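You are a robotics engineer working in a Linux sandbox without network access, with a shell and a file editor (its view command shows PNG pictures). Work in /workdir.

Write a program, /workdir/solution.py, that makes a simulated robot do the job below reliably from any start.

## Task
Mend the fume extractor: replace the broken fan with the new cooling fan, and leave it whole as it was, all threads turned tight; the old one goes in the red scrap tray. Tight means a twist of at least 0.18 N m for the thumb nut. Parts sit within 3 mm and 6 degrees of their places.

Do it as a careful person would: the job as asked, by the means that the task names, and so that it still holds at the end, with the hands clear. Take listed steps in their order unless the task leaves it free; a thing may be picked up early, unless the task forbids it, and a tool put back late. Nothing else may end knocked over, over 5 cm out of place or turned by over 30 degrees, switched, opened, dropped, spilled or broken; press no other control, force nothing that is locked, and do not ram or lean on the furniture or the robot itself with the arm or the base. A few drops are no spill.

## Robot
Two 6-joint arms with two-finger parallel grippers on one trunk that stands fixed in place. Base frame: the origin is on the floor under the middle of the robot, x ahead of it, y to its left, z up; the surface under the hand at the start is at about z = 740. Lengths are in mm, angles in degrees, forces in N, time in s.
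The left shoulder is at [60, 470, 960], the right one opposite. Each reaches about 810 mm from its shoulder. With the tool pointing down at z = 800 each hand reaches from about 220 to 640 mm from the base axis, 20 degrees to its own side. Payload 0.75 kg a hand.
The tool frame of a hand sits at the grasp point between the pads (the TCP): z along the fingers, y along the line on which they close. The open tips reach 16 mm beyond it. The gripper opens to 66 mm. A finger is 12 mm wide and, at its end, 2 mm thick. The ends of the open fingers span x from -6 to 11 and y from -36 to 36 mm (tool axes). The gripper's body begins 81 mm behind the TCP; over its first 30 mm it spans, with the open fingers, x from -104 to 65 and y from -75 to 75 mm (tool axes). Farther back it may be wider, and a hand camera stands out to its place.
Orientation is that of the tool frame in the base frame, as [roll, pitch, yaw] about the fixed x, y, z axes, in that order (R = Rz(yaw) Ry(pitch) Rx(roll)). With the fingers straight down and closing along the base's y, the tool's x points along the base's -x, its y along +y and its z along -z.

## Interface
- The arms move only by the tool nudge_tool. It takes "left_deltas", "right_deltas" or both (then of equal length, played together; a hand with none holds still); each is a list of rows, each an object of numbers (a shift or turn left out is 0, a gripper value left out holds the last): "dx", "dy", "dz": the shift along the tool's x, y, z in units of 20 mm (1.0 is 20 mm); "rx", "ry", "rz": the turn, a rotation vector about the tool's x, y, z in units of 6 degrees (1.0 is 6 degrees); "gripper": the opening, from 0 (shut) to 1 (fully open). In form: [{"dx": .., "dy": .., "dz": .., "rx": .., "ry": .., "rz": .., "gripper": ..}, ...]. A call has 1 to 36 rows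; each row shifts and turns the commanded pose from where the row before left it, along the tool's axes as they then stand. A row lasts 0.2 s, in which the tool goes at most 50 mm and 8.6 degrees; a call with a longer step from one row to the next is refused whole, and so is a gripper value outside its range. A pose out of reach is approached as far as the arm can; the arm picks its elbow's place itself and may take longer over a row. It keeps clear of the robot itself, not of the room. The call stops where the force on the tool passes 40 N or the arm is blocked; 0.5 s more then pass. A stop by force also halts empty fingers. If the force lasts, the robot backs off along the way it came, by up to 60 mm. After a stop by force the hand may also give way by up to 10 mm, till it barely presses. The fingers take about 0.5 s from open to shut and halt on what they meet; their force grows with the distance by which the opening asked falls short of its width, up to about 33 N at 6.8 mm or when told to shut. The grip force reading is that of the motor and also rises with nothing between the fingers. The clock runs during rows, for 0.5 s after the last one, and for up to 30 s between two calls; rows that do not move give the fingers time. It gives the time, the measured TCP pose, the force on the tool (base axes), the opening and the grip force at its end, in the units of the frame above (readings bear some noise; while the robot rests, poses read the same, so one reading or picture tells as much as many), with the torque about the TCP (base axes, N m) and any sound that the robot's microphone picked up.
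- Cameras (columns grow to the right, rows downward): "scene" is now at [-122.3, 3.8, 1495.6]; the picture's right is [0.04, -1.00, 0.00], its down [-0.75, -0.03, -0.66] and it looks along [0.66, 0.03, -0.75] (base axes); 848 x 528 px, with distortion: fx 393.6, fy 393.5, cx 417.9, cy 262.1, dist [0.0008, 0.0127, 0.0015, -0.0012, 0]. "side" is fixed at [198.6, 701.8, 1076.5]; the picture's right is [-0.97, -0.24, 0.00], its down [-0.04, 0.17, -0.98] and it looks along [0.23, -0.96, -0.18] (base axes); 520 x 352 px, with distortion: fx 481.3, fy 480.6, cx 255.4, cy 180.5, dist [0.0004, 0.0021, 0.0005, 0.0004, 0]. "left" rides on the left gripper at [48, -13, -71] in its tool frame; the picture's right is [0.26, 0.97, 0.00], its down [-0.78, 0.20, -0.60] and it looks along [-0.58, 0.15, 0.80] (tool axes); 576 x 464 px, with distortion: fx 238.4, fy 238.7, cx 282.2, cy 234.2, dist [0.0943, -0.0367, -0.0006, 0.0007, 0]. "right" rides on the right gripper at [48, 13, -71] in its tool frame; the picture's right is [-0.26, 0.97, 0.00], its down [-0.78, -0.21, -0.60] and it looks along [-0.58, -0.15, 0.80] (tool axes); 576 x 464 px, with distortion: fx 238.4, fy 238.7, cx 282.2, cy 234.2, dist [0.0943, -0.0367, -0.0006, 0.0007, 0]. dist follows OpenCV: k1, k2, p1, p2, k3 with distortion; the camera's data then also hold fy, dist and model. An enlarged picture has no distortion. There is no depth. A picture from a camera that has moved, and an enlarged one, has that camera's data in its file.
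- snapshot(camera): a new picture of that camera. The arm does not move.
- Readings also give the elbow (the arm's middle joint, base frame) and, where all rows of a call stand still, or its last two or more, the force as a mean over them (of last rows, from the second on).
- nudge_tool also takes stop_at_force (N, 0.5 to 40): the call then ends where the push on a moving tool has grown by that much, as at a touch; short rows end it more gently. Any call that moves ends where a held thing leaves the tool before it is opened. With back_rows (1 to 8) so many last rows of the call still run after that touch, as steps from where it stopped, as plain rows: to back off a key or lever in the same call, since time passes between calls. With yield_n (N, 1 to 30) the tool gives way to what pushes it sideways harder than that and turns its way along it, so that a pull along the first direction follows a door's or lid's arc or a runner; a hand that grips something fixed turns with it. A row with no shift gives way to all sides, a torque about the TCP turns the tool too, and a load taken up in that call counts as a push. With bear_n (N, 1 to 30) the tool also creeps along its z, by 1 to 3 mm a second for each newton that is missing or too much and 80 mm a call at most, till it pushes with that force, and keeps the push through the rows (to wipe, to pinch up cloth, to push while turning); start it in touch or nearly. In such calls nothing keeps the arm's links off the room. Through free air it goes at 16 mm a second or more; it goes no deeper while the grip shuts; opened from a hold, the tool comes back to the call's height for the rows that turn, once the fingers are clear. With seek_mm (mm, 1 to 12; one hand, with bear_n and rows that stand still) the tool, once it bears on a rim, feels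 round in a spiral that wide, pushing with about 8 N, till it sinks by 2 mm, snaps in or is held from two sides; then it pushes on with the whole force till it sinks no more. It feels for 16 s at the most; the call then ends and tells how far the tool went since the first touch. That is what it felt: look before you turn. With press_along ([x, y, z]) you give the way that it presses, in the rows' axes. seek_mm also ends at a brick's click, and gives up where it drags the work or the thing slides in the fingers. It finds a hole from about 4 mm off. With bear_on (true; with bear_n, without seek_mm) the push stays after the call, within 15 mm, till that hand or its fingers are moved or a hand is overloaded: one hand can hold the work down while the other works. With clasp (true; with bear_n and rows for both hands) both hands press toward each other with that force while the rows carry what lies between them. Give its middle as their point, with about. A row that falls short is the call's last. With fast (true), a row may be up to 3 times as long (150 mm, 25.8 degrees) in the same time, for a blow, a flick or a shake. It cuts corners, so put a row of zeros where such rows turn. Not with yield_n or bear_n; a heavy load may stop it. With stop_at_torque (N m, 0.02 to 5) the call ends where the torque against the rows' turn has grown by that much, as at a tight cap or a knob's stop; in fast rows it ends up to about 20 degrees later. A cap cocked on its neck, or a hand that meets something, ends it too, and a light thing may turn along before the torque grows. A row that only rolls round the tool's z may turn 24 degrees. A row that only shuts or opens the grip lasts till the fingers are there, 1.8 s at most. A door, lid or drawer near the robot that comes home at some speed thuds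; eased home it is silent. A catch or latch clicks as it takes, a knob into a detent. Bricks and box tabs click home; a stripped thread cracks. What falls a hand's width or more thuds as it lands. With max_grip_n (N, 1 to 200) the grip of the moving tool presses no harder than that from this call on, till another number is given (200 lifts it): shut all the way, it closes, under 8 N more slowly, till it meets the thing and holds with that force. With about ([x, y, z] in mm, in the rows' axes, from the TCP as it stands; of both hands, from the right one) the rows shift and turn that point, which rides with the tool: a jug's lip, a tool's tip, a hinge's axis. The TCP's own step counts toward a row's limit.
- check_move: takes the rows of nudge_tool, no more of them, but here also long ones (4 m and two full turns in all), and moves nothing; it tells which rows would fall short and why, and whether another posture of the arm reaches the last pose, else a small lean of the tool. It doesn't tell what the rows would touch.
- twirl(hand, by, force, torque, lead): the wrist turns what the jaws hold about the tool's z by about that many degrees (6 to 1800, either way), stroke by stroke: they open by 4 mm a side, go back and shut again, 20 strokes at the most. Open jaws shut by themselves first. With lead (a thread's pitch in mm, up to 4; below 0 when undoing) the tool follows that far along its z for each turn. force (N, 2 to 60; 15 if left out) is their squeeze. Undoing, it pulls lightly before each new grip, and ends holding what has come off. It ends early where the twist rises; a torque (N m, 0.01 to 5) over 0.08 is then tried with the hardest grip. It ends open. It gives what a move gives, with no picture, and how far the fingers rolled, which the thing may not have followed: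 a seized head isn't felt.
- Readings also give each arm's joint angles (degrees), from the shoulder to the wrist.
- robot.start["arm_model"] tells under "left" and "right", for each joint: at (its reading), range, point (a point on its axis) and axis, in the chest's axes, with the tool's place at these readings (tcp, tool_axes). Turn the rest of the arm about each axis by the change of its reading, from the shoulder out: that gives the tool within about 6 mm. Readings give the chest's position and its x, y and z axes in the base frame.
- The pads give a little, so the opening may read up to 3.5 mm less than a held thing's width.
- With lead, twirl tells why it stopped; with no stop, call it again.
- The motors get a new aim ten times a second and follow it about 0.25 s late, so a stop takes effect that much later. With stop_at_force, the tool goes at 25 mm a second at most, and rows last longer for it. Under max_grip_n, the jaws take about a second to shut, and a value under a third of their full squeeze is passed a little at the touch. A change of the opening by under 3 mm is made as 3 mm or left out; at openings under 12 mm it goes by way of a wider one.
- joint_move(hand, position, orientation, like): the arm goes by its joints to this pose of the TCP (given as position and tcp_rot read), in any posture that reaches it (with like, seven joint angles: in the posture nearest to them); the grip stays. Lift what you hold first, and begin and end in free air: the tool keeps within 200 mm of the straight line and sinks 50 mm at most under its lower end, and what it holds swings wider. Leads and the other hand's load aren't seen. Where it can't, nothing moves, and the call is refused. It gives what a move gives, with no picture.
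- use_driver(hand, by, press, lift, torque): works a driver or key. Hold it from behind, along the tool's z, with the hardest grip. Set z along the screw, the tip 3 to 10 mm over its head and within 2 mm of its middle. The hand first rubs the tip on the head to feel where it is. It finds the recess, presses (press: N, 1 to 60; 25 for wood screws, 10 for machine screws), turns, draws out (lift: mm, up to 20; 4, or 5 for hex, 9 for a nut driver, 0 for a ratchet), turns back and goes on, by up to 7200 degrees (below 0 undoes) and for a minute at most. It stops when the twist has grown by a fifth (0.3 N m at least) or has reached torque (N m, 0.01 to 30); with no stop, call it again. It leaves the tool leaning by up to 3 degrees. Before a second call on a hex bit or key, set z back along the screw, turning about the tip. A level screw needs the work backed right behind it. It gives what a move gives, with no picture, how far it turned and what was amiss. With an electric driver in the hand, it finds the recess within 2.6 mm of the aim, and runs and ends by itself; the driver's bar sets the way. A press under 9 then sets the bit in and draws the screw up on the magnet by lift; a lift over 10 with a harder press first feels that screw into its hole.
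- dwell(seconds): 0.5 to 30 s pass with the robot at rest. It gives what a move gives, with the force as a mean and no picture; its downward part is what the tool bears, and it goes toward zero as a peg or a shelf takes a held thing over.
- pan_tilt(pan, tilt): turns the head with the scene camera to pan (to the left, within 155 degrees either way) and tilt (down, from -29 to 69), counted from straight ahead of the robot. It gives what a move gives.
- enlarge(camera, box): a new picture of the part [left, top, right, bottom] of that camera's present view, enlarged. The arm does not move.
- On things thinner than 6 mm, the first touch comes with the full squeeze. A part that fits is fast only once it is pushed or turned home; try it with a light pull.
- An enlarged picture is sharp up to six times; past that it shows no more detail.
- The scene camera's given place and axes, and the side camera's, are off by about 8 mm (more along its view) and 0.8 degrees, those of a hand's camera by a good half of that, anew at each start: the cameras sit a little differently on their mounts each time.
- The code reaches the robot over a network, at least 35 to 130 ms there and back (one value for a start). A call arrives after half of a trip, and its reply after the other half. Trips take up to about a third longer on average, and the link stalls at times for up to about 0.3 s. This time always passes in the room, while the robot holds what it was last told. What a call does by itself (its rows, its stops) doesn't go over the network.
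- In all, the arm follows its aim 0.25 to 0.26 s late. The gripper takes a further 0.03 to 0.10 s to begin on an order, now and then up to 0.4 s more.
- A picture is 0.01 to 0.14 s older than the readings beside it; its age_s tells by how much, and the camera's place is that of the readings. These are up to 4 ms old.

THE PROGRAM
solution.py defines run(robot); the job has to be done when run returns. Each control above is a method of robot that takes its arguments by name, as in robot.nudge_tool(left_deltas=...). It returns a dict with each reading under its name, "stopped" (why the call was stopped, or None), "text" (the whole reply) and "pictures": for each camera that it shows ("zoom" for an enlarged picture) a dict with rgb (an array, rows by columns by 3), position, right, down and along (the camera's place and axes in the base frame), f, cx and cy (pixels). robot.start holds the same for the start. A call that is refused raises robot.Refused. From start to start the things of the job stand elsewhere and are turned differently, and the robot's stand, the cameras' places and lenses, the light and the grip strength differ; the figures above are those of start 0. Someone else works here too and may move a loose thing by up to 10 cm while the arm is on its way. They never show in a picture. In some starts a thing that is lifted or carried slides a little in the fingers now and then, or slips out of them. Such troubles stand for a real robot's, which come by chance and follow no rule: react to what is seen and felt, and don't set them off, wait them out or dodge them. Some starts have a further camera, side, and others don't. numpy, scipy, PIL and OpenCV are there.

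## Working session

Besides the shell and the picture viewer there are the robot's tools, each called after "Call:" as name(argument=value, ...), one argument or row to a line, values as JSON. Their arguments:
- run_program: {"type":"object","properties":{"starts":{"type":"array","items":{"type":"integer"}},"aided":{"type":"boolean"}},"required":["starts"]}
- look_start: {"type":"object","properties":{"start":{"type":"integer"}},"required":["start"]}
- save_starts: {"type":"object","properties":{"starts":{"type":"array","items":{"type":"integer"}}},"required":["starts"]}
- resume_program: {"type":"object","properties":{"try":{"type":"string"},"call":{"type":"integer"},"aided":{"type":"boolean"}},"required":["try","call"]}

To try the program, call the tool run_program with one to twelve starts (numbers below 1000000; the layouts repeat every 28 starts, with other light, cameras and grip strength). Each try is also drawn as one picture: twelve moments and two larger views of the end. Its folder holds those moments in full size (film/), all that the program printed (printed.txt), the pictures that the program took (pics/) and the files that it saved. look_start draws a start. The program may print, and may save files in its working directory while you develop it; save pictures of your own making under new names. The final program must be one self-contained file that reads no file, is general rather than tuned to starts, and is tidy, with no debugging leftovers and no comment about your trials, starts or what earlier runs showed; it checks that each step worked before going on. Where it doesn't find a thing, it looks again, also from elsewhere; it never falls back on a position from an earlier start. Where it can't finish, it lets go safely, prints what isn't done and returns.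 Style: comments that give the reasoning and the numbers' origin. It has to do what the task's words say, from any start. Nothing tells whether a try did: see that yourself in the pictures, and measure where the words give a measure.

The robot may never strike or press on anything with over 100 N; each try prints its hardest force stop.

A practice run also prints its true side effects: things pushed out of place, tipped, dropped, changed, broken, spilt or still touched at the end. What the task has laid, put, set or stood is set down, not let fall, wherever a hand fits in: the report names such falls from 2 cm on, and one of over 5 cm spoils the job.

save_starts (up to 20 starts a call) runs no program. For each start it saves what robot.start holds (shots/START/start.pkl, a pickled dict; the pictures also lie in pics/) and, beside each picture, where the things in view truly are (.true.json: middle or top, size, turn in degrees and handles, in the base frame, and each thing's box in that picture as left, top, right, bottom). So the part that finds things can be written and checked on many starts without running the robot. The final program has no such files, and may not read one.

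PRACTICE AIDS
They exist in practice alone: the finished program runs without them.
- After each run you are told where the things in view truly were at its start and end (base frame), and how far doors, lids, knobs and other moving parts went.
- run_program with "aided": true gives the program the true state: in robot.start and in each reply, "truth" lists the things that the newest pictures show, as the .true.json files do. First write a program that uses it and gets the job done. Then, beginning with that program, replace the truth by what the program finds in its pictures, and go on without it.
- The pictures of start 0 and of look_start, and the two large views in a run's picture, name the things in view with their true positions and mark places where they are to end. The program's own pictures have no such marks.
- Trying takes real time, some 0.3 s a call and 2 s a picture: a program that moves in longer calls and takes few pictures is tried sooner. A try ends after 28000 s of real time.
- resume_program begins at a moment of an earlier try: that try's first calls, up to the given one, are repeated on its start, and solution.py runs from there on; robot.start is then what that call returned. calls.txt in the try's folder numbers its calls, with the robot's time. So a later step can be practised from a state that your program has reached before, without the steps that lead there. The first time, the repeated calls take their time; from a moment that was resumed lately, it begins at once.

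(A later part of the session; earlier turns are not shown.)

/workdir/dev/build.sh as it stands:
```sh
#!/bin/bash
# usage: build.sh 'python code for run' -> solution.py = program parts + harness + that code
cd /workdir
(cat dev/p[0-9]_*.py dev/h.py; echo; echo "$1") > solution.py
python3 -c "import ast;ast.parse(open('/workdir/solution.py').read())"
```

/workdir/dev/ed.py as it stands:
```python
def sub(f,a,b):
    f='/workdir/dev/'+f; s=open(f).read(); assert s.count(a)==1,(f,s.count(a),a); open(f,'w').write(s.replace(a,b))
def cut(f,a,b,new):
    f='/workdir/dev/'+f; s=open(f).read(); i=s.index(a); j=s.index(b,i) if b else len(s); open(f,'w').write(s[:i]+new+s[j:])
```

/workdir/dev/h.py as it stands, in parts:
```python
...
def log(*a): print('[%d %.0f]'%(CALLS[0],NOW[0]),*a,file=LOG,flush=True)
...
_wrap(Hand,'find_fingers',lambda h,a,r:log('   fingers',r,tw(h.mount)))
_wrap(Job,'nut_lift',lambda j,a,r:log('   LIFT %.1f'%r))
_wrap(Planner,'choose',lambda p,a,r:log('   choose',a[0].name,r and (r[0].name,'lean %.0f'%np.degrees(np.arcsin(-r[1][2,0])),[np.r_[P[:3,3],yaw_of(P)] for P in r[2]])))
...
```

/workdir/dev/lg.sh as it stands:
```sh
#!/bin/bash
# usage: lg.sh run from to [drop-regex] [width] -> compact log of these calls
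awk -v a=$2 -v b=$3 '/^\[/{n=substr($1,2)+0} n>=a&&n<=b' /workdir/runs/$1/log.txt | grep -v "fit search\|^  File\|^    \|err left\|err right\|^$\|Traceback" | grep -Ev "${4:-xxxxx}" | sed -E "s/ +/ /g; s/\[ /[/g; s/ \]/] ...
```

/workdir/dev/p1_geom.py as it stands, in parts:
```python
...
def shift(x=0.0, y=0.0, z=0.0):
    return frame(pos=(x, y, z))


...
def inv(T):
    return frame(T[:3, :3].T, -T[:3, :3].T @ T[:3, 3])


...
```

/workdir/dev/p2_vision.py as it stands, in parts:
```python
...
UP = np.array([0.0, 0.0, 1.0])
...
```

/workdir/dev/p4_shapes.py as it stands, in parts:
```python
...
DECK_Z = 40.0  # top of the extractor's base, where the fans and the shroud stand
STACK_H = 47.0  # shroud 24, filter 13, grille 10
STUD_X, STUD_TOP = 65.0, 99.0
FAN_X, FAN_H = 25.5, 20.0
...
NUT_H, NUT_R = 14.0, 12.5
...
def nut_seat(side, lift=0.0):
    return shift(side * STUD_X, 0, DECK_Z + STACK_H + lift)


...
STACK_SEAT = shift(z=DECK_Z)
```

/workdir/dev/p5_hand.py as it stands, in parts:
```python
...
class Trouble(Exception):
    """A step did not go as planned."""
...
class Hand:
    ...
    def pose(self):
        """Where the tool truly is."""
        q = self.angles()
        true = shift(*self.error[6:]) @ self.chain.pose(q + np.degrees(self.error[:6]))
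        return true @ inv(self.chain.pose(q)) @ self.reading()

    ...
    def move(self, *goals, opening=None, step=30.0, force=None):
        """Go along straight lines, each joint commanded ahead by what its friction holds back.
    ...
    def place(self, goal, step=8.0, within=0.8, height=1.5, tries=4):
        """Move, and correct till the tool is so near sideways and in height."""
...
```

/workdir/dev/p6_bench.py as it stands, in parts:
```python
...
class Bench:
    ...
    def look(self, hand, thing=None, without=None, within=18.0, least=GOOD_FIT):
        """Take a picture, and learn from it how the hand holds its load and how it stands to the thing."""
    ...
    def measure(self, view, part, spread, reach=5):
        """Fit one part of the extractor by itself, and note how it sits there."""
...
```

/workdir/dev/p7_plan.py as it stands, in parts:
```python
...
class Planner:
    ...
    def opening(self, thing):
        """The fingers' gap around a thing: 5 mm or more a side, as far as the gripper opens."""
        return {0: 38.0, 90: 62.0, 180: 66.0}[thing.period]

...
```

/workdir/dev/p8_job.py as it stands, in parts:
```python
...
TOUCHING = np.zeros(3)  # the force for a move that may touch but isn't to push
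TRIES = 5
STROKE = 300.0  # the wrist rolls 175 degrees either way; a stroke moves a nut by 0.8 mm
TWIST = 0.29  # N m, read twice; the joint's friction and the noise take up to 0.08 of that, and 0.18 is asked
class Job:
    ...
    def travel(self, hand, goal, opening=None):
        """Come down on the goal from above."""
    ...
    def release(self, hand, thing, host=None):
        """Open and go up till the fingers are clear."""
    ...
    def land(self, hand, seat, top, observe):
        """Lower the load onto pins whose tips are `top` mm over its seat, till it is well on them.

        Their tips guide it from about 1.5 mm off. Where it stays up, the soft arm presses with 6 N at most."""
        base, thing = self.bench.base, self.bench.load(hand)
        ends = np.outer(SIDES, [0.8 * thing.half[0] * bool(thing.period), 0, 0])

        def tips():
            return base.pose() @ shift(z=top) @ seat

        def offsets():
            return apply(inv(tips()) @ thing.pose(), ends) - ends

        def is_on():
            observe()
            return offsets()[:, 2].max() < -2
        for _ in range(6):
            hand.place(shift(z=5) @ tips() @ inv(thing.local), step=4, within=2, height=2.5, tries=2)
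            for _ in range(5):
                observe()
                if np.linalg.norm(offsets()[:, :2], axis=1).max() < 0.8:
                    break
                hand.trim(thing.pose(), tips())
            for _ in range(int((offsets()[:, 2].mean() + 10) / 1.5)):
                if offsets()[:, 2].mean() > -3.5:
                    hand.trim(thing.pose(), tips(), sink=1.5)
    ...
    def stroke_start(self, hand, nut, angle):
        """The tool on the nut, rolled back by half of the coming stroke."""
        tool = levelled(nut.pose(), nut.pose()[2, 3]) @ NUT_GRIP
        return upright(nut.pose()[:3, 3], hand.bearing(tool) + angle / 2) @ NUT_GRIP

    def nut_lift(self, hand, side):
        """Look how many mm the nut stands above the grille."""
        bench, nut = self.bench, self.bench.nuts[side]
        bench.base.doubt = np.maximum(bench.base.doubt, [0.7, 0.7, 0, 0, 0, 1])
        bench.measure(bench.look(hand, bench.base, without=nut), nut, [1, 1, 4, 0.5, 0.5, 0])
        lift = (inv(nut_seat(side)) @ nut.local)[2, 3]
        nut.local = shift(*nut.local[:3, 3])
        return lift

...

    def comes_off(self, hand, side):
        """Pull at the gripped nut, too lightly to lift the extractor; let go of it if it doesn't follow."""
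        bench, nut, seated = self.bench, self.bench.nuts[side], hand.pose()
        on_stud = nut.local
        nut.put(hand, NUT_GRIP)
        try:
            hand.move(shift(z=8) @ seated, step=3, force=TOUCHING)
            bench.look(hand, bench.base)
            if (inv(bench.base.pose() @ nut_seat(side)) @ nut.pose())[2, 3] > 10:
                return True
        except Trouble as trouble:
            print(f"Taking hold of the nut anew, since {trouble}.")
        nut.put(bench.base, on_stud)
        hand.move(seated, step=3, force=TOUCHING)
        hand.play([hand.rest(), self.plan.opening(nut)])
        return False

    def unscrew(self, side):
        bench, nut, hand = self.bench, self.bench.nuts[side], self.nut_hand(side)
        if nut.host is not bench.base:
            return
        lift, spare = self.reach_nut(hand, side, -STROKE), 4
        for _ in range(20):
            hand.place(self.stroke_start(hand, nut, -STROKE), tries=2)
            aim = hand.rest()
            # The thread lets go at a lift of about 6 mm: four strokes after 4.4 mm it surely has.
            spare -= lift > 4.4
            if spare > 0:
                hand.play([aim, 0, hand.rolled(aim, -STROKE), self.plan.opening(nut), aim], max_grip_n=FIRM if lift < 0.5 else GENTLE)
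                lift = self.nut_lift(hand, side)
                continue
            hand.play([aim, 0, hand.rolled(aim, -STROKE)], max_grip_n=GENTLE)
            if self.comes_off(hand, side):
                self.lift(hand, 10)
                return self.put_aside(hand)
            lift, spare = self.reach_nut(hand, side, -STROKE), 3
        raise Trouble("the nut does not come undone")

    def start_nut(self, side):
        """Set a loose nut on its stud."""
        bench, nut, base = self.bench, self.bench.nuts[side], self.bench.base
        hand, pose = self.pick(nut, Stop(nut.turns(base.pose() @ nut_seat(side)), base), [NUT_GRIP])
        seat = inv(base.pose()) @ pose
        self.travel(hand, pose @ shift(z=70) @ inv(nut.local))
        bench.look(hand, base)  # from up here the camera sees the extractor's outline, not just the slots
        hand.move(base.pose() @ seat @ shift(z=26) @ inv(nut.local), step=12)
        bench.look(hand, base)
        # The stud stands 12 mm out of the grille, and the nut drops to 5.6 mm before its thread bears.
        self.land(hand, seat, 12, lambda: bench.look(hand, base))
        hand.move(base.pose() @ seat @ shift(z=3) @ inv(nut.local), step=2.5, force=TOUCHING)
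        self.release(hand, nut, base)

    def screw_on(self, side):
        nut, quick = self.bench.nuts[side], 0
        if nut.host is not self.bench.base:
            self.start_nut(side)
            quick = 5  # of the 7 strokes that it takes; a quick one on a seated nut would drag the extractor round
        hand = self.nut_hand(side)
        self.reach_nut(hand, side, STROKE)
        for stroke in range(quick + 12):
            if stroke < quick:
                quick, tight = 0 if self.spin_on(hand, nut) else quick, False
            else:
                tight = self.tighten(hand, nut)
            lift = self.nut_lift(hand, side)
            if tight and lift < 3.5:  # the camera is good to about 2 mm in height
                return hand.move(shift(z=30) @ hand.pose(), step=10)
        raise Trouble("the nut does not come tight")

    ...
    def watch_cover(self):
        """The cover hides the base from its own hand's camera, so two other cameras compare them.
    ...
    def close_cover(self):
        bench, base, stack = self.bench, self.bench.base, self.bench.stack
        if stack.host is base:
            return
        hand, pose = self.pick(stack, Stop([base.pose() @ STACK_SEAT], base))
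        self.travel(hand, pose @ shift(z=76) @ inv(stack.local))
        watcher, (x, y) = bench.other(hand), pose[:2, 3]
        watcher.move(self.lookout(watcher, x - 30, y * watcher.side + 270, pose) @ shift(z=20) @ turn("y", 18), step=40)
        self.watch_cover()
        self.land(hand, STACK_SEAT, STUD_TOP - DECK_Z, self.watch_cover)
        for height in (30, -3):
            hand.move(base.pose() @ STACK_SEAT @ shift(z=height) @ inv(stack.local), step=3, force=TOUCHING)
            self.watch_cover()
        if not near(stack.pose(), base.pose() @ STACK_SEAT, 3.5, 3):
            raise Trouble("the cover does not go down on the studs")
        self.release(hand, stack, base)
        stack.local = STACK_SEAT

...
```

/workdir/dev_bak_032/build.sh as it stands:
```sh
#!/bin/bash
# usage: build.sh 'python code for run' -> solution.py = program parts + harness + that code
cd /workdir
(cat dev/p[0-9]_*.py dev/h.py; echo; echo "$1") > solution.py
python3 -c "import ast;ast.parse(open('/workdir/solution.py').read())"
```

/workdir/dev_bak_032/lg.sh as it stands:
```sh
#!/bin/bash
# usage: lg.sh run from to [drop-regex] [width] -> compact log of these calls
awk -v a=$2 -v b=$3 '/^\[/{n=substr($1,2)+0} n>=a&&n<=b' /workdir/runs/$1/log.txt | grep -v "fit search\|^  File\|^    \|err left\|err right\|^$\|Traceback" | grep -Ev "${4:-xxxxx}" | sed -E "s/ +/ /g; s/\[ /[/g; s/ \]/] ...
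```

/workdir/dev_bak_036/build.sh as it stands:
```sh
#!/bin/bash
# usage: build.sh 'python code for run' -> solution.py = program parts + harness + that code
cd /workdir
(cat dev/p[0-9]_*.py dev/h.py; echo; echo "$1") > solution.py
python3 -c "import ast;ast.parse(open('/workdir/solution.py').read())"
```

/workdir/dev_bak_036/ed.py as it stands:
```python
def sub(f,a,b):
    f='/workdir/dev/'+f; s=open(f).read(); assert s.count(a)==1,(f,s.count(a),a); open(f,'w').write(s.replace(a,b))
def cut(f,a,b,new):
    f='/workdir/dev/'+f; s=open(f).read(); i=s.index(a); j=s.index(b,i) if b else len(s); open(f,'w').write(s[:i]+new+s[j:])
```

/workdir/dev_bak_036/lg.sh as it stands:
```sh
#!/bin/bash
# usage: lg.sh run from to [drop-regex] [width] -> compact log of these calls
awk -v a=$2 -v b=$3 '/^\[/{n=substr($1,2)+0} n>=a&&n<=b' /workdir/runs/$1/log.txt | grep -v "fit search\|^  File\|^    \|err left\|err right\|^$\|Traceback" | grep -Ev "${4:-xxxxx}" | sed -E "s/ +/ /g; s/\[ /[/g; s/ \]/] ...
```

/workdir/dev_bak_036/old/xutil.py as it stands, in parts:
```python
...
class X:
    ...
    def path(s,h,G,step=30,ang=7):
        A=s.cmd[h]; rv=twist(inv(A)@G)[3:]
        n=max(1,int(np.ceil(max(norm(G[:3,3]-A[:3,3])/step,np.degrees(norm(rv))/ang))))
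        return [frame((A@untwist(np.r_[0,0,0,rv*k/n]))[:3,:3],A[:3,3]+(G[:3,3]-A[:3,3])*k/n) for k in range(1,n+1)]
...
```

```bash
cd /workdir/dev; ./lg.sh 037_start13 205 312 "fit find_load" 150 | sed -E 's/(filter|grille|fan|tray|nut|broken)\[\S+ ?//g' | python3 -c "
import sys,re
prev=''
for l in sys.stdin:
    l=l.strip()
    m=re.match(r'(\d+) fit watch_cover (\S+) (\S+) (\d+)',l)
    if m: prev+=' %s%s/%s'%(m[2][0],m[3][1:],m[4]); continue
    if ' rel ' in l: print(l,prev); prev=''; continue
    l=re.sub(r' F \[.*?\] Tz \S+ gap \S+','',l)
    print(l)
" | head -120
```

```text
205 r 12 [331.3 -297.3 911.7]
207 rel [2.5 1.1 74.6 1.4 -1.2 1.]  e.85/279 c.97/88 e.76/344 c.00/21
207 T shroud[362,-28,873]/-86/0
207 land left
208 l 4 [363.3 -21.2 871.1]
210 rel [1.5 0.1 62. -0.1 -0.8 0.2]  e.87/260 c.97/83 e.72/244 c.00/38
210 T shroud[363,-29,860]/-87/1
211 l 2 [362.9 -21.4 871.8]
213 rel [1.1 0.3 63.1 0. -0.9 0.1]  e.87/259 c.94/77 e.73/231 c.00/37
213 T shroud[363,-29,861]/-87/2
214 l 2 [363.1 -23.8 873.2]
216 rel [-1.4 0.5 64.2 -0.1 -0.2 0.1]  e.86/259 c.95/82 e.73/246 c.97/35
216 T shroud[362,-32,863]/-87/2
217 l 2 [362.8 -22. 873.6]
219 rel [0.6 0.5 64.8 -0.2 -0.8 -0.3]  e.86/259 c.96/80 e.75/240 c.00/36
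219 T shroud[362,-30,863]/-87/2
220 l 2 [363.4 -21.6 874.4]
222 rel [0.8 -0.3 65.4 -0.4 -0.8 0.2]  e.86/264 c.95/79 e.78/273 c.00/33
222 T shroud[363,-29,864]/-87/2
223 l 2 [363.9 -23. 874.9]
224 l 2 [362.1 -21.2 872.2]
225 l 2 [363. -23.1 872.2]
226 l 2 [362.6 -22.5 871.2]
227 l 2 [364. -21.3 870.1]
228 l 2 [363.9 -21.4 870.1]
229 l 2 [364.1 -22. 870.4]
230 l 2 [364.2 -22.7 870.2]
231 l 2 [363.3 -22.8 869.3]
232 l 2 [363. -22.2 868.]
233 l 2 [362.9 -22.2 866.7]
234 l 2 [363. -22.3 866.2]
236 rel [0.3 -0.3 56.9 -0.1 -4.1 -0.]  e.86/243 c.96/76 e.77/218 c.98/59
236 T shroud[363,-30,856]/-86/3
237 l 6 [362.5 -22.2 878.5]
238 l 3 [363.9 -19.7 871.9]
240 rel [2.1 -0.5 63.7 0.6 -1.3 0.2]  e.87/264 c.94/82 e.77/265 c.00/37
240 T shroud[363,-28,862]/-87/1
241 l 2 [363.2 -22. 872.3]
243 rel [-0.2 0.3 64. 0.5 -0.4 0.1]  e.86/257 c.94/82 e.75/254 c.00/36
243 T shroud[363,-30,862]/-87/1
244 l 2 [363.4 -22. 871.9]
245 l 2 [363.6 -21. 870.]
246 l 2 [364.5 -22. 870.]
247 l 2 [363.1 -21.4 870.]
248 l 2 [363.5 -21.4 869.5]
249 l 2 [364. -22.2 868.8]
250 l 2 [363.5 -21.7 868.3]
251 l 2 [363.5 -21.7 868.2]
252 l 2 [363.2 -21.8 866.6]
254 rel [0.3 0.1 57.8 0.4 -3.3 -0.3]  e.85/245 c.93/78 e.76/220 c.00/52
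254 T shroud[363,-30,856]/-87/2
255 l 5 [362.5 -22.2 876.8]
256 l 3 [362.9 -20.8 871.5]
258 rel [0.3 0.3 63.5 0.2 -0.6 0.1]  e.87/259 c.93/82 e.74/239 c.97/36
258 T shroud[363,-30,862]/-87/1
259 l 2 [363.8 -21.3 871.4]
260 l 2 [362.8 -19.4 869.1]
261 l 2 [363.6 -20.3 869.4]
262 l 2 [363.8 -20.6 869.4]
263 l 2 [364.1 -21.1 869.7]
264 l 2 [364.1 -21.2 869.5]
265 l 2 [363. -20.5 868.1]
266 l 2 [363. -20.7 867.9]
267 l 2 [362.9 -21.2 866.4]
269 rel [0.6 0.5 58.2 0.8 -3.3 -0.1]  e.86/245 c.90/85 e.75/218 c.00/50
269 T shroud[362,-30,857]/-87/2
270 l 5 [363.1 -20.9 876.9]
271 l 3 [363.7 -19.5 871.9]
273 rel [1.7 -1. 64. 0.3 -0.7 0.]  e.87/263 c.92/89 e.76/263 c.00/32
273 T shroud[363,-29,863]/-87/1
274 l 2 [363.5 -20.6 871.4]
276 rel [-0. -0.2 63.7 0.1 -0.1 -0.1]  e.86/259 c.89/90 e.74/255 c.00/34
276 T shroud[363,-30,862]/-87/2
277 l 2 [362.7 -21.2 871.5]
278 l 2 [363.4 -19.9 870.]
279 l 2 [363.6 -19.6 869.1]
280 l 2 [364. -21.1 869.6]
281 l 2 [363.9 -21.1 869.5]
282 l 2 [364.2 -21. 869.6]
283 l 2 [363.9 -20.9 869.5]
284 l 2 [363.1 -20.6 868.6]
285 l 2 [363.5 -20.5 865.1]
287 rel [0.6 -0.1 57.3 0.5 -3.7 0.1]  e.85/242 c.90/94 e.75/222 c.00/55
287 T shroud[363,-30,856]/-86/3
288 l 6 [363.3 -20.4 877.]
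289 l 3 [362.9 -19.1 870.8]
291 rel [1.3 0.1 63.6 0.1 -0.7 0.1]  e.87/258 c.90/101 e.75/255 c.00/35
291 T shroud[362,-29,862]/-87/1
292 l 2 [362.8 -20.8 871.7]
294 rel [-0.3 0.2 64.5 0.3 0. -0.1]  e.86/254 c.89/101 e.75/258 c.00/31
294 T shroud[362,-31,863]/-87/2
295 l 2 [363.5 -19.9 870.4]
296 l 2 [363.5 -19.8 870.2]
297 l 2 [362. -19.8 867.3]
298 l 2 [362.2 -20.9 867.3]
299 l 2 [362.4 -21.2 866.8]
300 l 2 [361.8 -20.6 863.7]
301 l 2 [361.9 -20.4 862.6]
303 rel [-0.2 0.9 54.8 -0.3 -0.1 -0.2]  e.87/235 c.91/102 e.79/220 c.00/47
303 T shroud[361,-30,854]/-87/1
304 l 10 [362.2 -20. 837.5]
306 rel [0.1 -0. 28.9 -0.4 1.3 -0.5]  e.91/120 c.90/101 e.78/124 c.82/66
306 T shroud[362,-30,829]/-87/1
307 l 12 [362.8 -21.3 809.1]
309 rel [-0.7 -0.4 0. -0.2 0.3 0.]  e.00/82 c.83/86 e.76/97 c.94/215
309 T shroud[362,-31,800]/-86/1
309 release left cover extractor
310 l 2 [66] [362.7 -21.3 809.1]
311 l 9 [362.7 -21.9 865.3]
312 DONE extractor[360 -23 748 94] scrap[502 -276 748 90] cover[360 -23 788 94] new[362 -48 788 94] -276 755 30] sound[358 2 788 94] thumb[
312 STEP 9 screw on the first nut
312 choose thumb nut ('left', 'lean 0', [array([400.3, 155.8, 748. , -119.4]), array([355.3, 41.8, 835. , -145.5])])
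312 grasp left thumb nut
```

```bash
cd /workdir/dev; grep -n "let_go" ../runs/037_start10/log.txt ../runs/037_start8/log.txt; n=$(grep "let_go" ../runs/037_start10/log.txt | head -1 | sed -E 's/^\[([0-9]+).*/\1/'); ./lg.sh 037_start10 $((n-12)) $((n+1)) "xxx" 150 | sed -E 's/(filter|grille|fan|tray|shroud|broken)\[\S+ ?//g'; ls ../runs/037_start10/*.pkl | tr '\n' ' ' | sed 's/..\/runs\/037_start10\///g'; for s in 4 5 6 7 8 9 10 11 13 15 16; do echo -n "$s: "; awk '/STEP 9/{f=1} f' ../runs/037_start$s/log.txt | grep -E "LIFT|spin_on|tighten|STEP 10|seek" | sed -E 's/^\[[0-9]+ [0-9]+\] +//; s/thumb nut//' | tr '\n' ' ' | sed -E 's/LIFT //g; s/spin_on (left|right) +/s/g; s/tighten (left|right) +/T/g; s/STEP 10 screw on the second nut/|/g'; echo; done
```

```text
../runs/037_start10/log.txt:709:[406 681] let_go
../runs/037_start8/log.txt:482:[243 466] let_go
394 r 12 [38] [462.6 -172.5 896.1] F [-7.5 -5.7 -0.2] Tz -0.01 gap 37.7 
395 r 6 [463.2 -176.2 821.1] F [1.7 0.9 1.9] Tz 0.04 gap 37.7 
396 fit look thumb nut 0.95 63 [-5.8 -12.4 0.5 -3.8 2.2 -1.9]
397 r 6 [465.2 -185.7 786.8] F [1.7 1.1 1.8] Tz -0.03 gap 37.7 
398 fit look thumb nut 0.92 61 [-1.1 -0.4 0.9 0.7 0.5 0.]
399 r 2 [465.3 -188.1 783.8] F [0.6 0.7 2.5] Tz -0.03 gap 37.7 
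400 r 4 [463.8 -187.9 766.2] F [-3.3 -2.6 3.4] Tz 0.05 gap 37.7 
401 r 2 [464.6 -187. 766.3] F [7.8 5.2 -3.7] Tz 0.01 gap 37.7 
402 r 2 [0] [465.2 -186.9 766.8] F [2. 0.9 -0.8] Tz 0.02 gap 25.0 
402 lift right
403 r 5 [464.6 -187.2 779.9] F [0.6 0.5 -4.9] Tz 0.02 gap 25.0 
404 fit find_load thumb nut 0.95 61 [0.1 0.5 -0.6 -0.9 -0.7 0.]
404 T nut[461,-183,768]/30/2
405 r 15 [410.5 -64.9 918.8] F [-8.6 -9.3 -2.7] Tz -0.02 gap 25.0 
406 fit find_load thumb nut 0.86 54 [0.1 0.2 -0. 0.5 -0.4 -0.]
406 fit look extractor 0.87 239 [17.9 -4.7 1.6 -1.9 -2.4 0.6]
406 let_go
406 choose thumb nut ('right', 'lean -1', [array([450.8, -139.2, 748. , -60.])])
406 set_down right
407 r 19 [446.5 -167.3 897.5] F [8.4 7.2 -1.1] Tz -0.02 gap 25.0 
v0236_1.pkl v0251_2.pkl 4: 6.4 s4.9 s4.1 s3.5 s2.2 s1.4 T1.1 T0.5 T0.3 | 8.0 s6.3 s5.0 s3.9 s2.9 s2.2 T1.4 T0.9 T0.5 
5: 6.3 s5.4 s4.0 s3.1 s2.3 s1.5 T0.9 T-0.6 T-0.5 | 6.5 s5.1 s3.9 s3.2 s2.2 s1.6 T1.0 T0.9 T0.4 
6: 4.9 s4.3 s3.4 s2.5 s1.9 s1.4 T0.2 T-0.6 T-1.2 | 10.2 s7.1 s5.9 s4.9 s4.0 s3.2 T4.5 T4.2 T3.8 T3.9 T4.2 T3.9 T3.9 T3.9 T3.4 
7: 5.1 s3.7 s3.0 s2.9 s2.1 s1.3 T-0.0 T-0.8 T-1.0 | 8.4 s5.1 s4.5 s3.6 s4.9 s4.4 T4.0 T3.2 T2.4 
8: 5.2 s4.9 s4.1 s3.4 s2.6 s1.7 T0.4 T-0.8 T-0.4 | 6.7 s5.4 s4.6 s3.6 s2.9 s2.2 T1.5 T0.6 T0.1 
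9: 5.1 s4.4 s3.7 s2.2 s1.7 s1.1 T0.1 T-0.4 T-0.8 | 6.9 s5.1 s4.3 s3.9 s3.2 s2.4 T1.4 T0.7 T0.6 
10: seek 6.0 s5.3 s4.6 s3.5 s2.3 s1.7 T1.2 T-0.1 T-0.1 | 8.8 s6.0 s5.1 s4.4 s3.0 s2.3 T1.3 T1.2 T-0.4 
11: 7.6 s6.6 s5.5 s4.7 s4.2 s3.2 T1.9 T0.9 T0.7 | 6.7 s5.7 s5.4 s4.4 s3.5 s2.8 T2.2 T1.2 T0.7 
13: seek 5.9 s5.5 s4.7 s4.0 s3.1 s2.5 T1.6 T0.7 T-0.1 | 8.7 s6.7 s5.3 s4.4 s3.7 s3.6 T2.2 T2.6 T2.3 
15: 5.4 s4.8 s3.9 s3.2 s2.3 s1.6 T0.8 T-0.2 T-0.5 | 6.9 s5.4 s4.4 s3.6 s2.5 s1.6 T0.6 T-0.4 T-0.4 
16: 6.9 s5.8 s4.7 s3.9 s3.1 s2.2 T1.2 T0.1 T0.2 | 6.9 s4.5 s4.9 s2.2 s0.6 s-0.4 T-1.1 T-0.3 T-1.6 
```

```bash
cd /workdir/dev; ./lg.sh 037_start6 395 470 " [lr] [0-9]+ |spin_on|tighten" 150 | sed -E 's/(filter|grille|fan|tray|shroud|broken)\[\S+ ?//g' | head -60; ./build.sh "def run(robot):
    global KEEP
    KEEP=True
    run_steps(robot,'037_start6/ck10.pk',last=11)"
```

```text
399 fit find_load thumb nut 0.86 42 [0.3 0. 0.2 0.2 -1.2 0.]
399 fit look extractor 0.81 252 [0.6 -0.3 0.3 -0.1 -0.1 -0.]
399 T nut[378,-52,849]/73/1
400 release right thumb nut extractor
404 fit look extractor 0.90 637 [-1.3 0.8 -0.9 -0.5 0.1 -0.4]
404 T base[358,10,797]/-73/0 nut[339,72,842]/-107/0 nut[377,-52,848]/72/0
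406 fit look extractor 0.82 506 [0.5 -0.5 0.2 -0. 0. -0.1]
406 fit measure thumb nut 0.85 56 [1.7 1.9 3.8 -0.5 0.6 -0.2]
406 LIFT 10.2
411 fit look extractor 0.76 429 [-0.1 0.6 -0.1 0.2 0. -0.1]
411 T nut[377,-52,847]/135/0
411 fit measure thumb nut 0.89 59 [0.3 1.6 -3.1 -0.4 -0. -0.]
411 LIFT 7.1
415 fit look extractor 0.76 412 [0.6 -0.6 0.2 -0.1 -0.1 -0.1]
415 T nut[377,-52,846]/-164/0
415 fit measure thumb nut 0.83 55 [0. 0.2 -1.2 -0.6 -0.1 -0.1]
415 LIFT 5.9
420 fit look extractor 0.76 403 [-0.9 1.1 -0.4 -0.1 0. -1.3]
420 T base[357,9,797]/-74/0 nut[339,72,842]/-108/0 nut[3
420 fit measure thumb nut 0.85 56 [0. -0. -0.9 -0.8 -0.1 -0.1]
420 LIFT 4.9
425 fit look extractor 0.77 415 [-0.1 1.1 0.4 0. 0. -0.2]
425 T base[357,9,797]/-75/0 nut[339,71,842]/-109/0 nut[374,-54,844]/-31/0
425 fit measure thumb nut 0.91 60 [0. 0.1 -0.9 -0.3 0. 0.]
425 LIFT 4.0
430 fit look extractor 0.78 419 [-0.2 0.2 -0.2 -0. 0. -0.5]
430 T base[356,8,797]/-75/0 nut[373,-54,844]/28/0
430 fit measure thumb nut 0.85 56 [0. -0. -0.8 -0.5 -0.1 -0.1]
430 LIFT 3.2
459 fit look extractor 0.80 417 [-1.6 0.9 -0.1 0.1 -0. -0.4]
459 T base[356,7,797]/-75/0 nut[340,70,842]/-109/0 nut[3
459 fit measure thumb nut 0.86 57 [-0.4 -1.9 1.2 -0.2 0.1 -0.]
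459 LIFT 4.5
```

Call:
resume_program(
  try="037_start6",
  call=374,
  aided=true,
)

```text
start 6: the program ran to its end; ended at 830 s after 140 calls; force stops 0; side effects: none; picture: runs/038_start6/film.png
truly, at the start (base frame, mm): fume extractor base middle [400.0, -75.0, 797.0], turned -74.0 degrees; cooling fan middle [331.0, -223.0, 758.0], turned -81.0 degrees; fan shroud middle [400.0, -75.0, 800.0], turned -74.0 degrees; carbon filter middle [400.0, -75.0, 818.0], turned -74.0 degrees; intake grille middle [400.0, -75.0, 830.0], turned -74.0 degrees; thumb nut middle [383.0, -12.0, 842.0], turned -74.0 degrees; thumb nut middle [418.0, -137.0, 842.0], turned -74.0 degrees; red scrap tray top [509.0, -297.0, 752.0], turned -90.0 degrees; red scrap tray middle [509.0, -297.0, 763.0], turned -90.0 degrees; grey parts board middle [449.0, -52.0, 744.0], turned -90.0 degrees
truly, at the end (base frame, mm): fume extractor base middle [354.0, 3.0, 797.0], turned -78.0 degrees; cooling fan middle [359.0, -22.0, 798.0], turned 12.0 degrees; fan shroud middle [354.0, 2.0, 800.0], turned -78.0 degrees; carbon filter middle [354.0, 2.0, 818.0], turned -78.0 degrees; intake grille middle [354.0, 2.0, 830.0], turned -78.0 degrees; thumb nut middle [340.0, 66.0, 842.0], turned -112.0 degrees; thumb nut middle [367.0, -61.0, 842.0], turned 35.0 degrees; broken fan middle [509.0, -295.0, 762.0], turned -150.0 degrees; red scrap tray top [509.0, -297.0, 752.0], turned -90.0 degrees; grey parts board middle [449.0, -52.0, 744.0], turned -90.0 degrees; red scrap tray middle [509.0, -297.0, 763.0], turned -90.0 degrees; fume extractor leaflet middle [715.0, -40.0, 873.0], turned -90.0 degrees; orange cloth middle [654.0, 427.0, 766.0], its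 own corners [[540.0, 469.0, 741.0], [680.0, 443.0, 741.0], [796.0, 349.0, 741.0], [598.0, 468.0, 800.0]], 19% lying open
11@514
```

```bash
cd /workdir/dev; cat sv.py; grep -E "LIFT|fit measure|fit look ext|err right" ../runs/038_start6/log.txt | tail -12; ls ../runs/038_start6/*.pkl | tail -6
```

```text
import sys; sys.path.insert(0,'/workdir/dev')
from lib import *
def shp(d): s=Shape(); s.__dict__.update(d); return s
if __name__=='__main__':
    ims=[];names=[]
    for f in sys.argv[2:]:
        v,d=lv(f); ims.append(draw(v,[(shp(d['full']),d['pose'])],zoom=2,crop=sys.argv[1]=='c')); names.append(f.split('/')[-1])
    mont(ims,min(3,len(ims)),min(1000,1900//min(3,len(ims))),names)
[502 816]    fit look extractor 0.81 435 [-0.2  0.4  0.2 -0.  -0.  -0.4]
[502 816]    err right [-1.5 -1.  -0.   4.   1.6  2.3] [ 9.4  4.3 -6.5]
[502 816]    fit measure thumb nut 0.88 58 [ 0.1 -0.  -0.2 -0.1 -0.   0. ]
[502 816]    LIFT 3.7
[507 821]    fit look extractor 0.81 432 [-0.5  0.6 -0.4  0.1  0.1  0.1]
[507 821]    err right [-1.5 -1.  -0.1  4.   1.5  2.3] [ 9.4  4.3 -6.5]
[507 821]    fit measure thumb nut 0.83 55 [ 0.  -0.   0.1  0.1  0.   0. ]
[507 821]    LIFT 3.8
[512 827]    fit look extractor 0.82 440 [-0.2  0.5  0.2  0.   0.1 -0.5]
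[512 827]    err right [-1.5 -1.  -0.1  4.   1.5  2.3] [ 9.5  4.3 -6.6]
[512 827]    fit measure thumb nut 0.83 55 [ 0.1  0.3 -0.3  0.1 -0.   0. ]
[512 827]    LIFT 3.5
../runs/038_start6/v0502_29.pkl
../runs/038_start6/v0502_30.pkl
../runs/038_start6/v0507_31.pkl
../runs/038_start6/v0507_32.pkl
../runs/038_start6/v0512_33.pkl
../runs/038_start6/v0512_34.pkl
```

```bash
cd /workdir/dev; python3 sv.py n ../runs/038_start6/v0507_31.pkl ../runs/038_start6/v0507_32.pkl
```

```text
(no output)
```

View /workdir/pics/a.png

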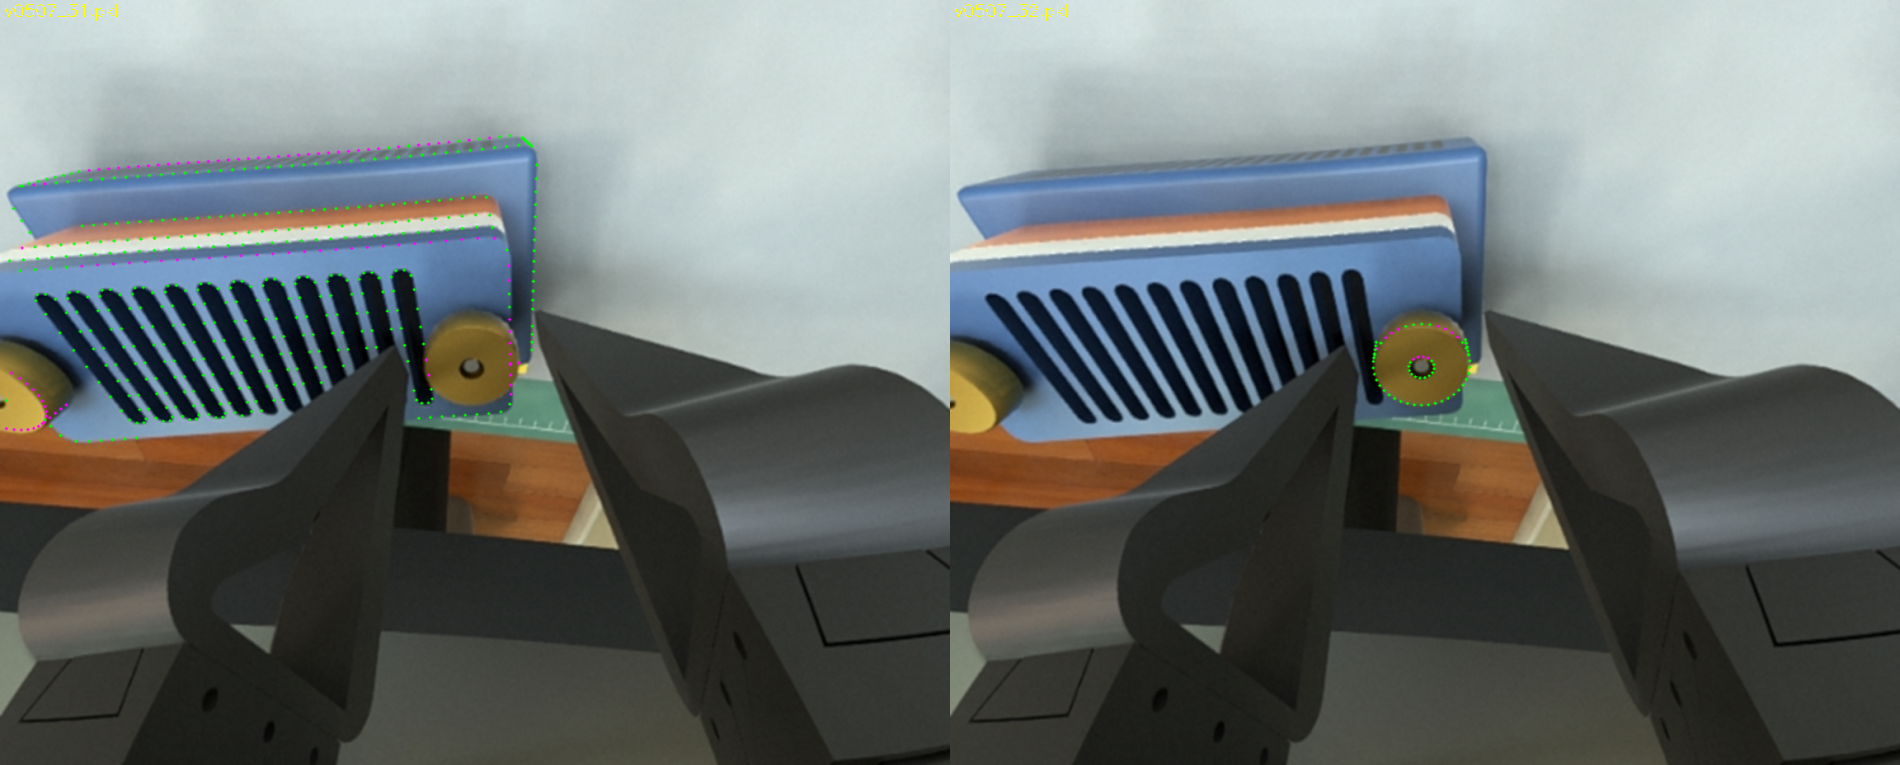

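```bash
cd /workdir/dev; cat > /tmp/e2.py <<'EOF'
import sys; sys.path.insert(0,'/workdir/dev')
from ed import *
cut('p8_job.py','    def nut_lift(self, hand, side):','    def comes_off(','''    def nut_lift(self, hand, side, turned=True):
        """Look how many mm the nut stands above the grille.

        The camera tells the way to the nut far better than its distance. So the line of sight is cut
        with the nut's known height before it is turned, which tells where its stud is, and later with that stud."""
        bench, base, nut = self.bench, self.bench.base, self.bench.nuts[side]
        base.doubt = np.maximum(base.doubt, [0.7, 0.7, 0, 0, 0, 1])
        view, before = bench.look(hand, base, without=nut), nut.local[:3, 3]
        bench.measure(view, nut, [1.5, 1.5, 3, 0.5, 0.5, 0])
        eye = (inv(base.pose()) @ view.pose)[:3, 3] - NUT_H * UP
        ray, known = nut.local[:3, 3] - eye, [0, 1] if turned else [2]
        nut.local = shift(*(eye + ray * ((before - eye)[known] @ ray[known]) / (ray[known] @ ray[known])))
        return (inv(nut_seat(side)) @ nut.local)[2, 3]

    def reach_nut(self, hand, side, angle):
        nut = self.bench.nuts[side]
        self.travel(hand, shift(z=45) @ self.stroke_start(hand, nut, angle), self.plan.opening(nut))
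        self.bench.look(hand, self.bench.base)
        hand.place(shift(z=18) @ self.stroke_start(hand, nut, angle), within=2, height=3, tries=2)
        return self.nut_lift(hand, side, turned=False)

''')
sub('p8_job.py','''        # The stud stands 12 mm out of the grille, and the nut drops to 5.6 mm before its thread bears.
        self.land(hand, seat, 12, lambda: bench.look(hand, base))
        hand.move(base.pose() @ seat @ shift(z=3) @ inv(nut.local), step=2.5, force=TOUCHING)
        self.release(hand, nut, base)
''','''        self.land(hand, seat, STUD_TOP - DECK_Z - STACK_H, lambda: bench.look(hand, base))
        hand.move(base.pose() @ seat @ shift(z=THREAD - 3) @ inv(nut.local), step=2.5, force=TOUCHING)
        self.release(hand, nut, base)
        nut.local = nut_seat(side, THREAD)
''')
sub('p8_job.py','''STROKE = 300.0 ''','''THREAD = 5.8  # mm above the grille at which a nut's thread begins to bear
STROKE = 300.0 ''')
sub('p8_job.py','''            # The thread lets go at a lift of about 6 mm: four strokes after 4.4 mm it surely has.
            spare -= lift > 4.4''','''            # A free nut rises no farther. Four strokes after it seemed nearly free it surely is.
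            spare -= lift > THREAD - 1.6''')
sub('p8_job.py','''                return hand.move(shift(z=30) @ hand.pose(), step=10)''','''                nut.local = nut_seat(side)
                return hand.move(shift(z=30) @ hand.pose(), step=10)''')
sub('p8_job.py','''        Their tips guide it from about 1.5 mm off. Where it stays up, the soft arm presses with 6 N at most."""''',
'''        Their tips guide it from about 1.5 mm off. Where it stays up, the soft arm presses with 6 N at most,
        and the next try aims a little aside, since the cameras may be out by as much."""''')
sub('p8_job.py','''            return base.pose() @ shift(z=top) @ seat
''','''            return base.pose() @ shift(*aside, top) @ seat
''')
sub('p8_job.py','''        for _ in range(6):
            hand.place(shift(z=5) @ tips()''','''        for aside in ((0, 0), (0, 0), (0, 1), (0, -1), (1, 0), (-1, 0)):
            hand.place(shift(z=5) @ tips()''')
cut('p8_job.py','''        for height in (30, -3):''','''        self.release(hand, stack, base)''','''        self.land(hand, STACK_SEAT, FAN_H, self.watch_cover)  # the studs' play lets its rim catch on the fans
        hand.move(base.pose() @ STACK_SEAT @ shift(z=-3) @ inv(stack.local), step=3, force=TOUCHING)
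        self.watch_cover()
        if (inv(base.pose() @ STACK_SEAT) @ stack.pose())[2, 3] > 4:
            raise Trouble("the cover does not go down on the studs")
''')
sub('h.py',"'LIFT","'LIFT") if 0 else None
sub('h.py',"log('   LIFT %.1f'%r))","log('   LIFT %.1f'%r,(inv(nut_seat(a[1]))@j.bench.nuts[a[1]].local)[:2,3]))")
EOF
python3 /tmp/e2.py; ./build.sh 'def run(robot): run_steps(robot)'; cat > sm.sh <<'EOF'
#!/bin/bash
# summary of nut strokes and landings: sm.sh RUNPREFIX starts...
r=$1; shift
for s in "$@"; do python3 - /workdir/runs/${r}_start$s/log.txt $s <<'PY'
import sys,re
out=[];kind='';tw=[]
for l in open(sys.argv[1]):
    m=re.match(r'\[(\d+) \d+\] +(.*)',l)
    if not m: continue
    t=m[2]
    if t.startswith('STEP') and t.split()[1] in('2','3','9','10'): out.append('\n  |'); kind=''
    elif t.startswith('spin_on'): kind='s'
    elif t.startswith('tighten'): kind='T'
    elif t.startswith('seek'): out.append('seek')
    elif t.startswith('LIFT'): out.append(kind+t.split()[1]+('' if out[-1]!='\n  |' else re.sub(' +',' ',t[t.index('['):])))
print(sys.argv[2],' '.join(out).replace('\n  ',''))
PY
done
EOF
chmod +x sm.sh
```

```text
(no output)
```

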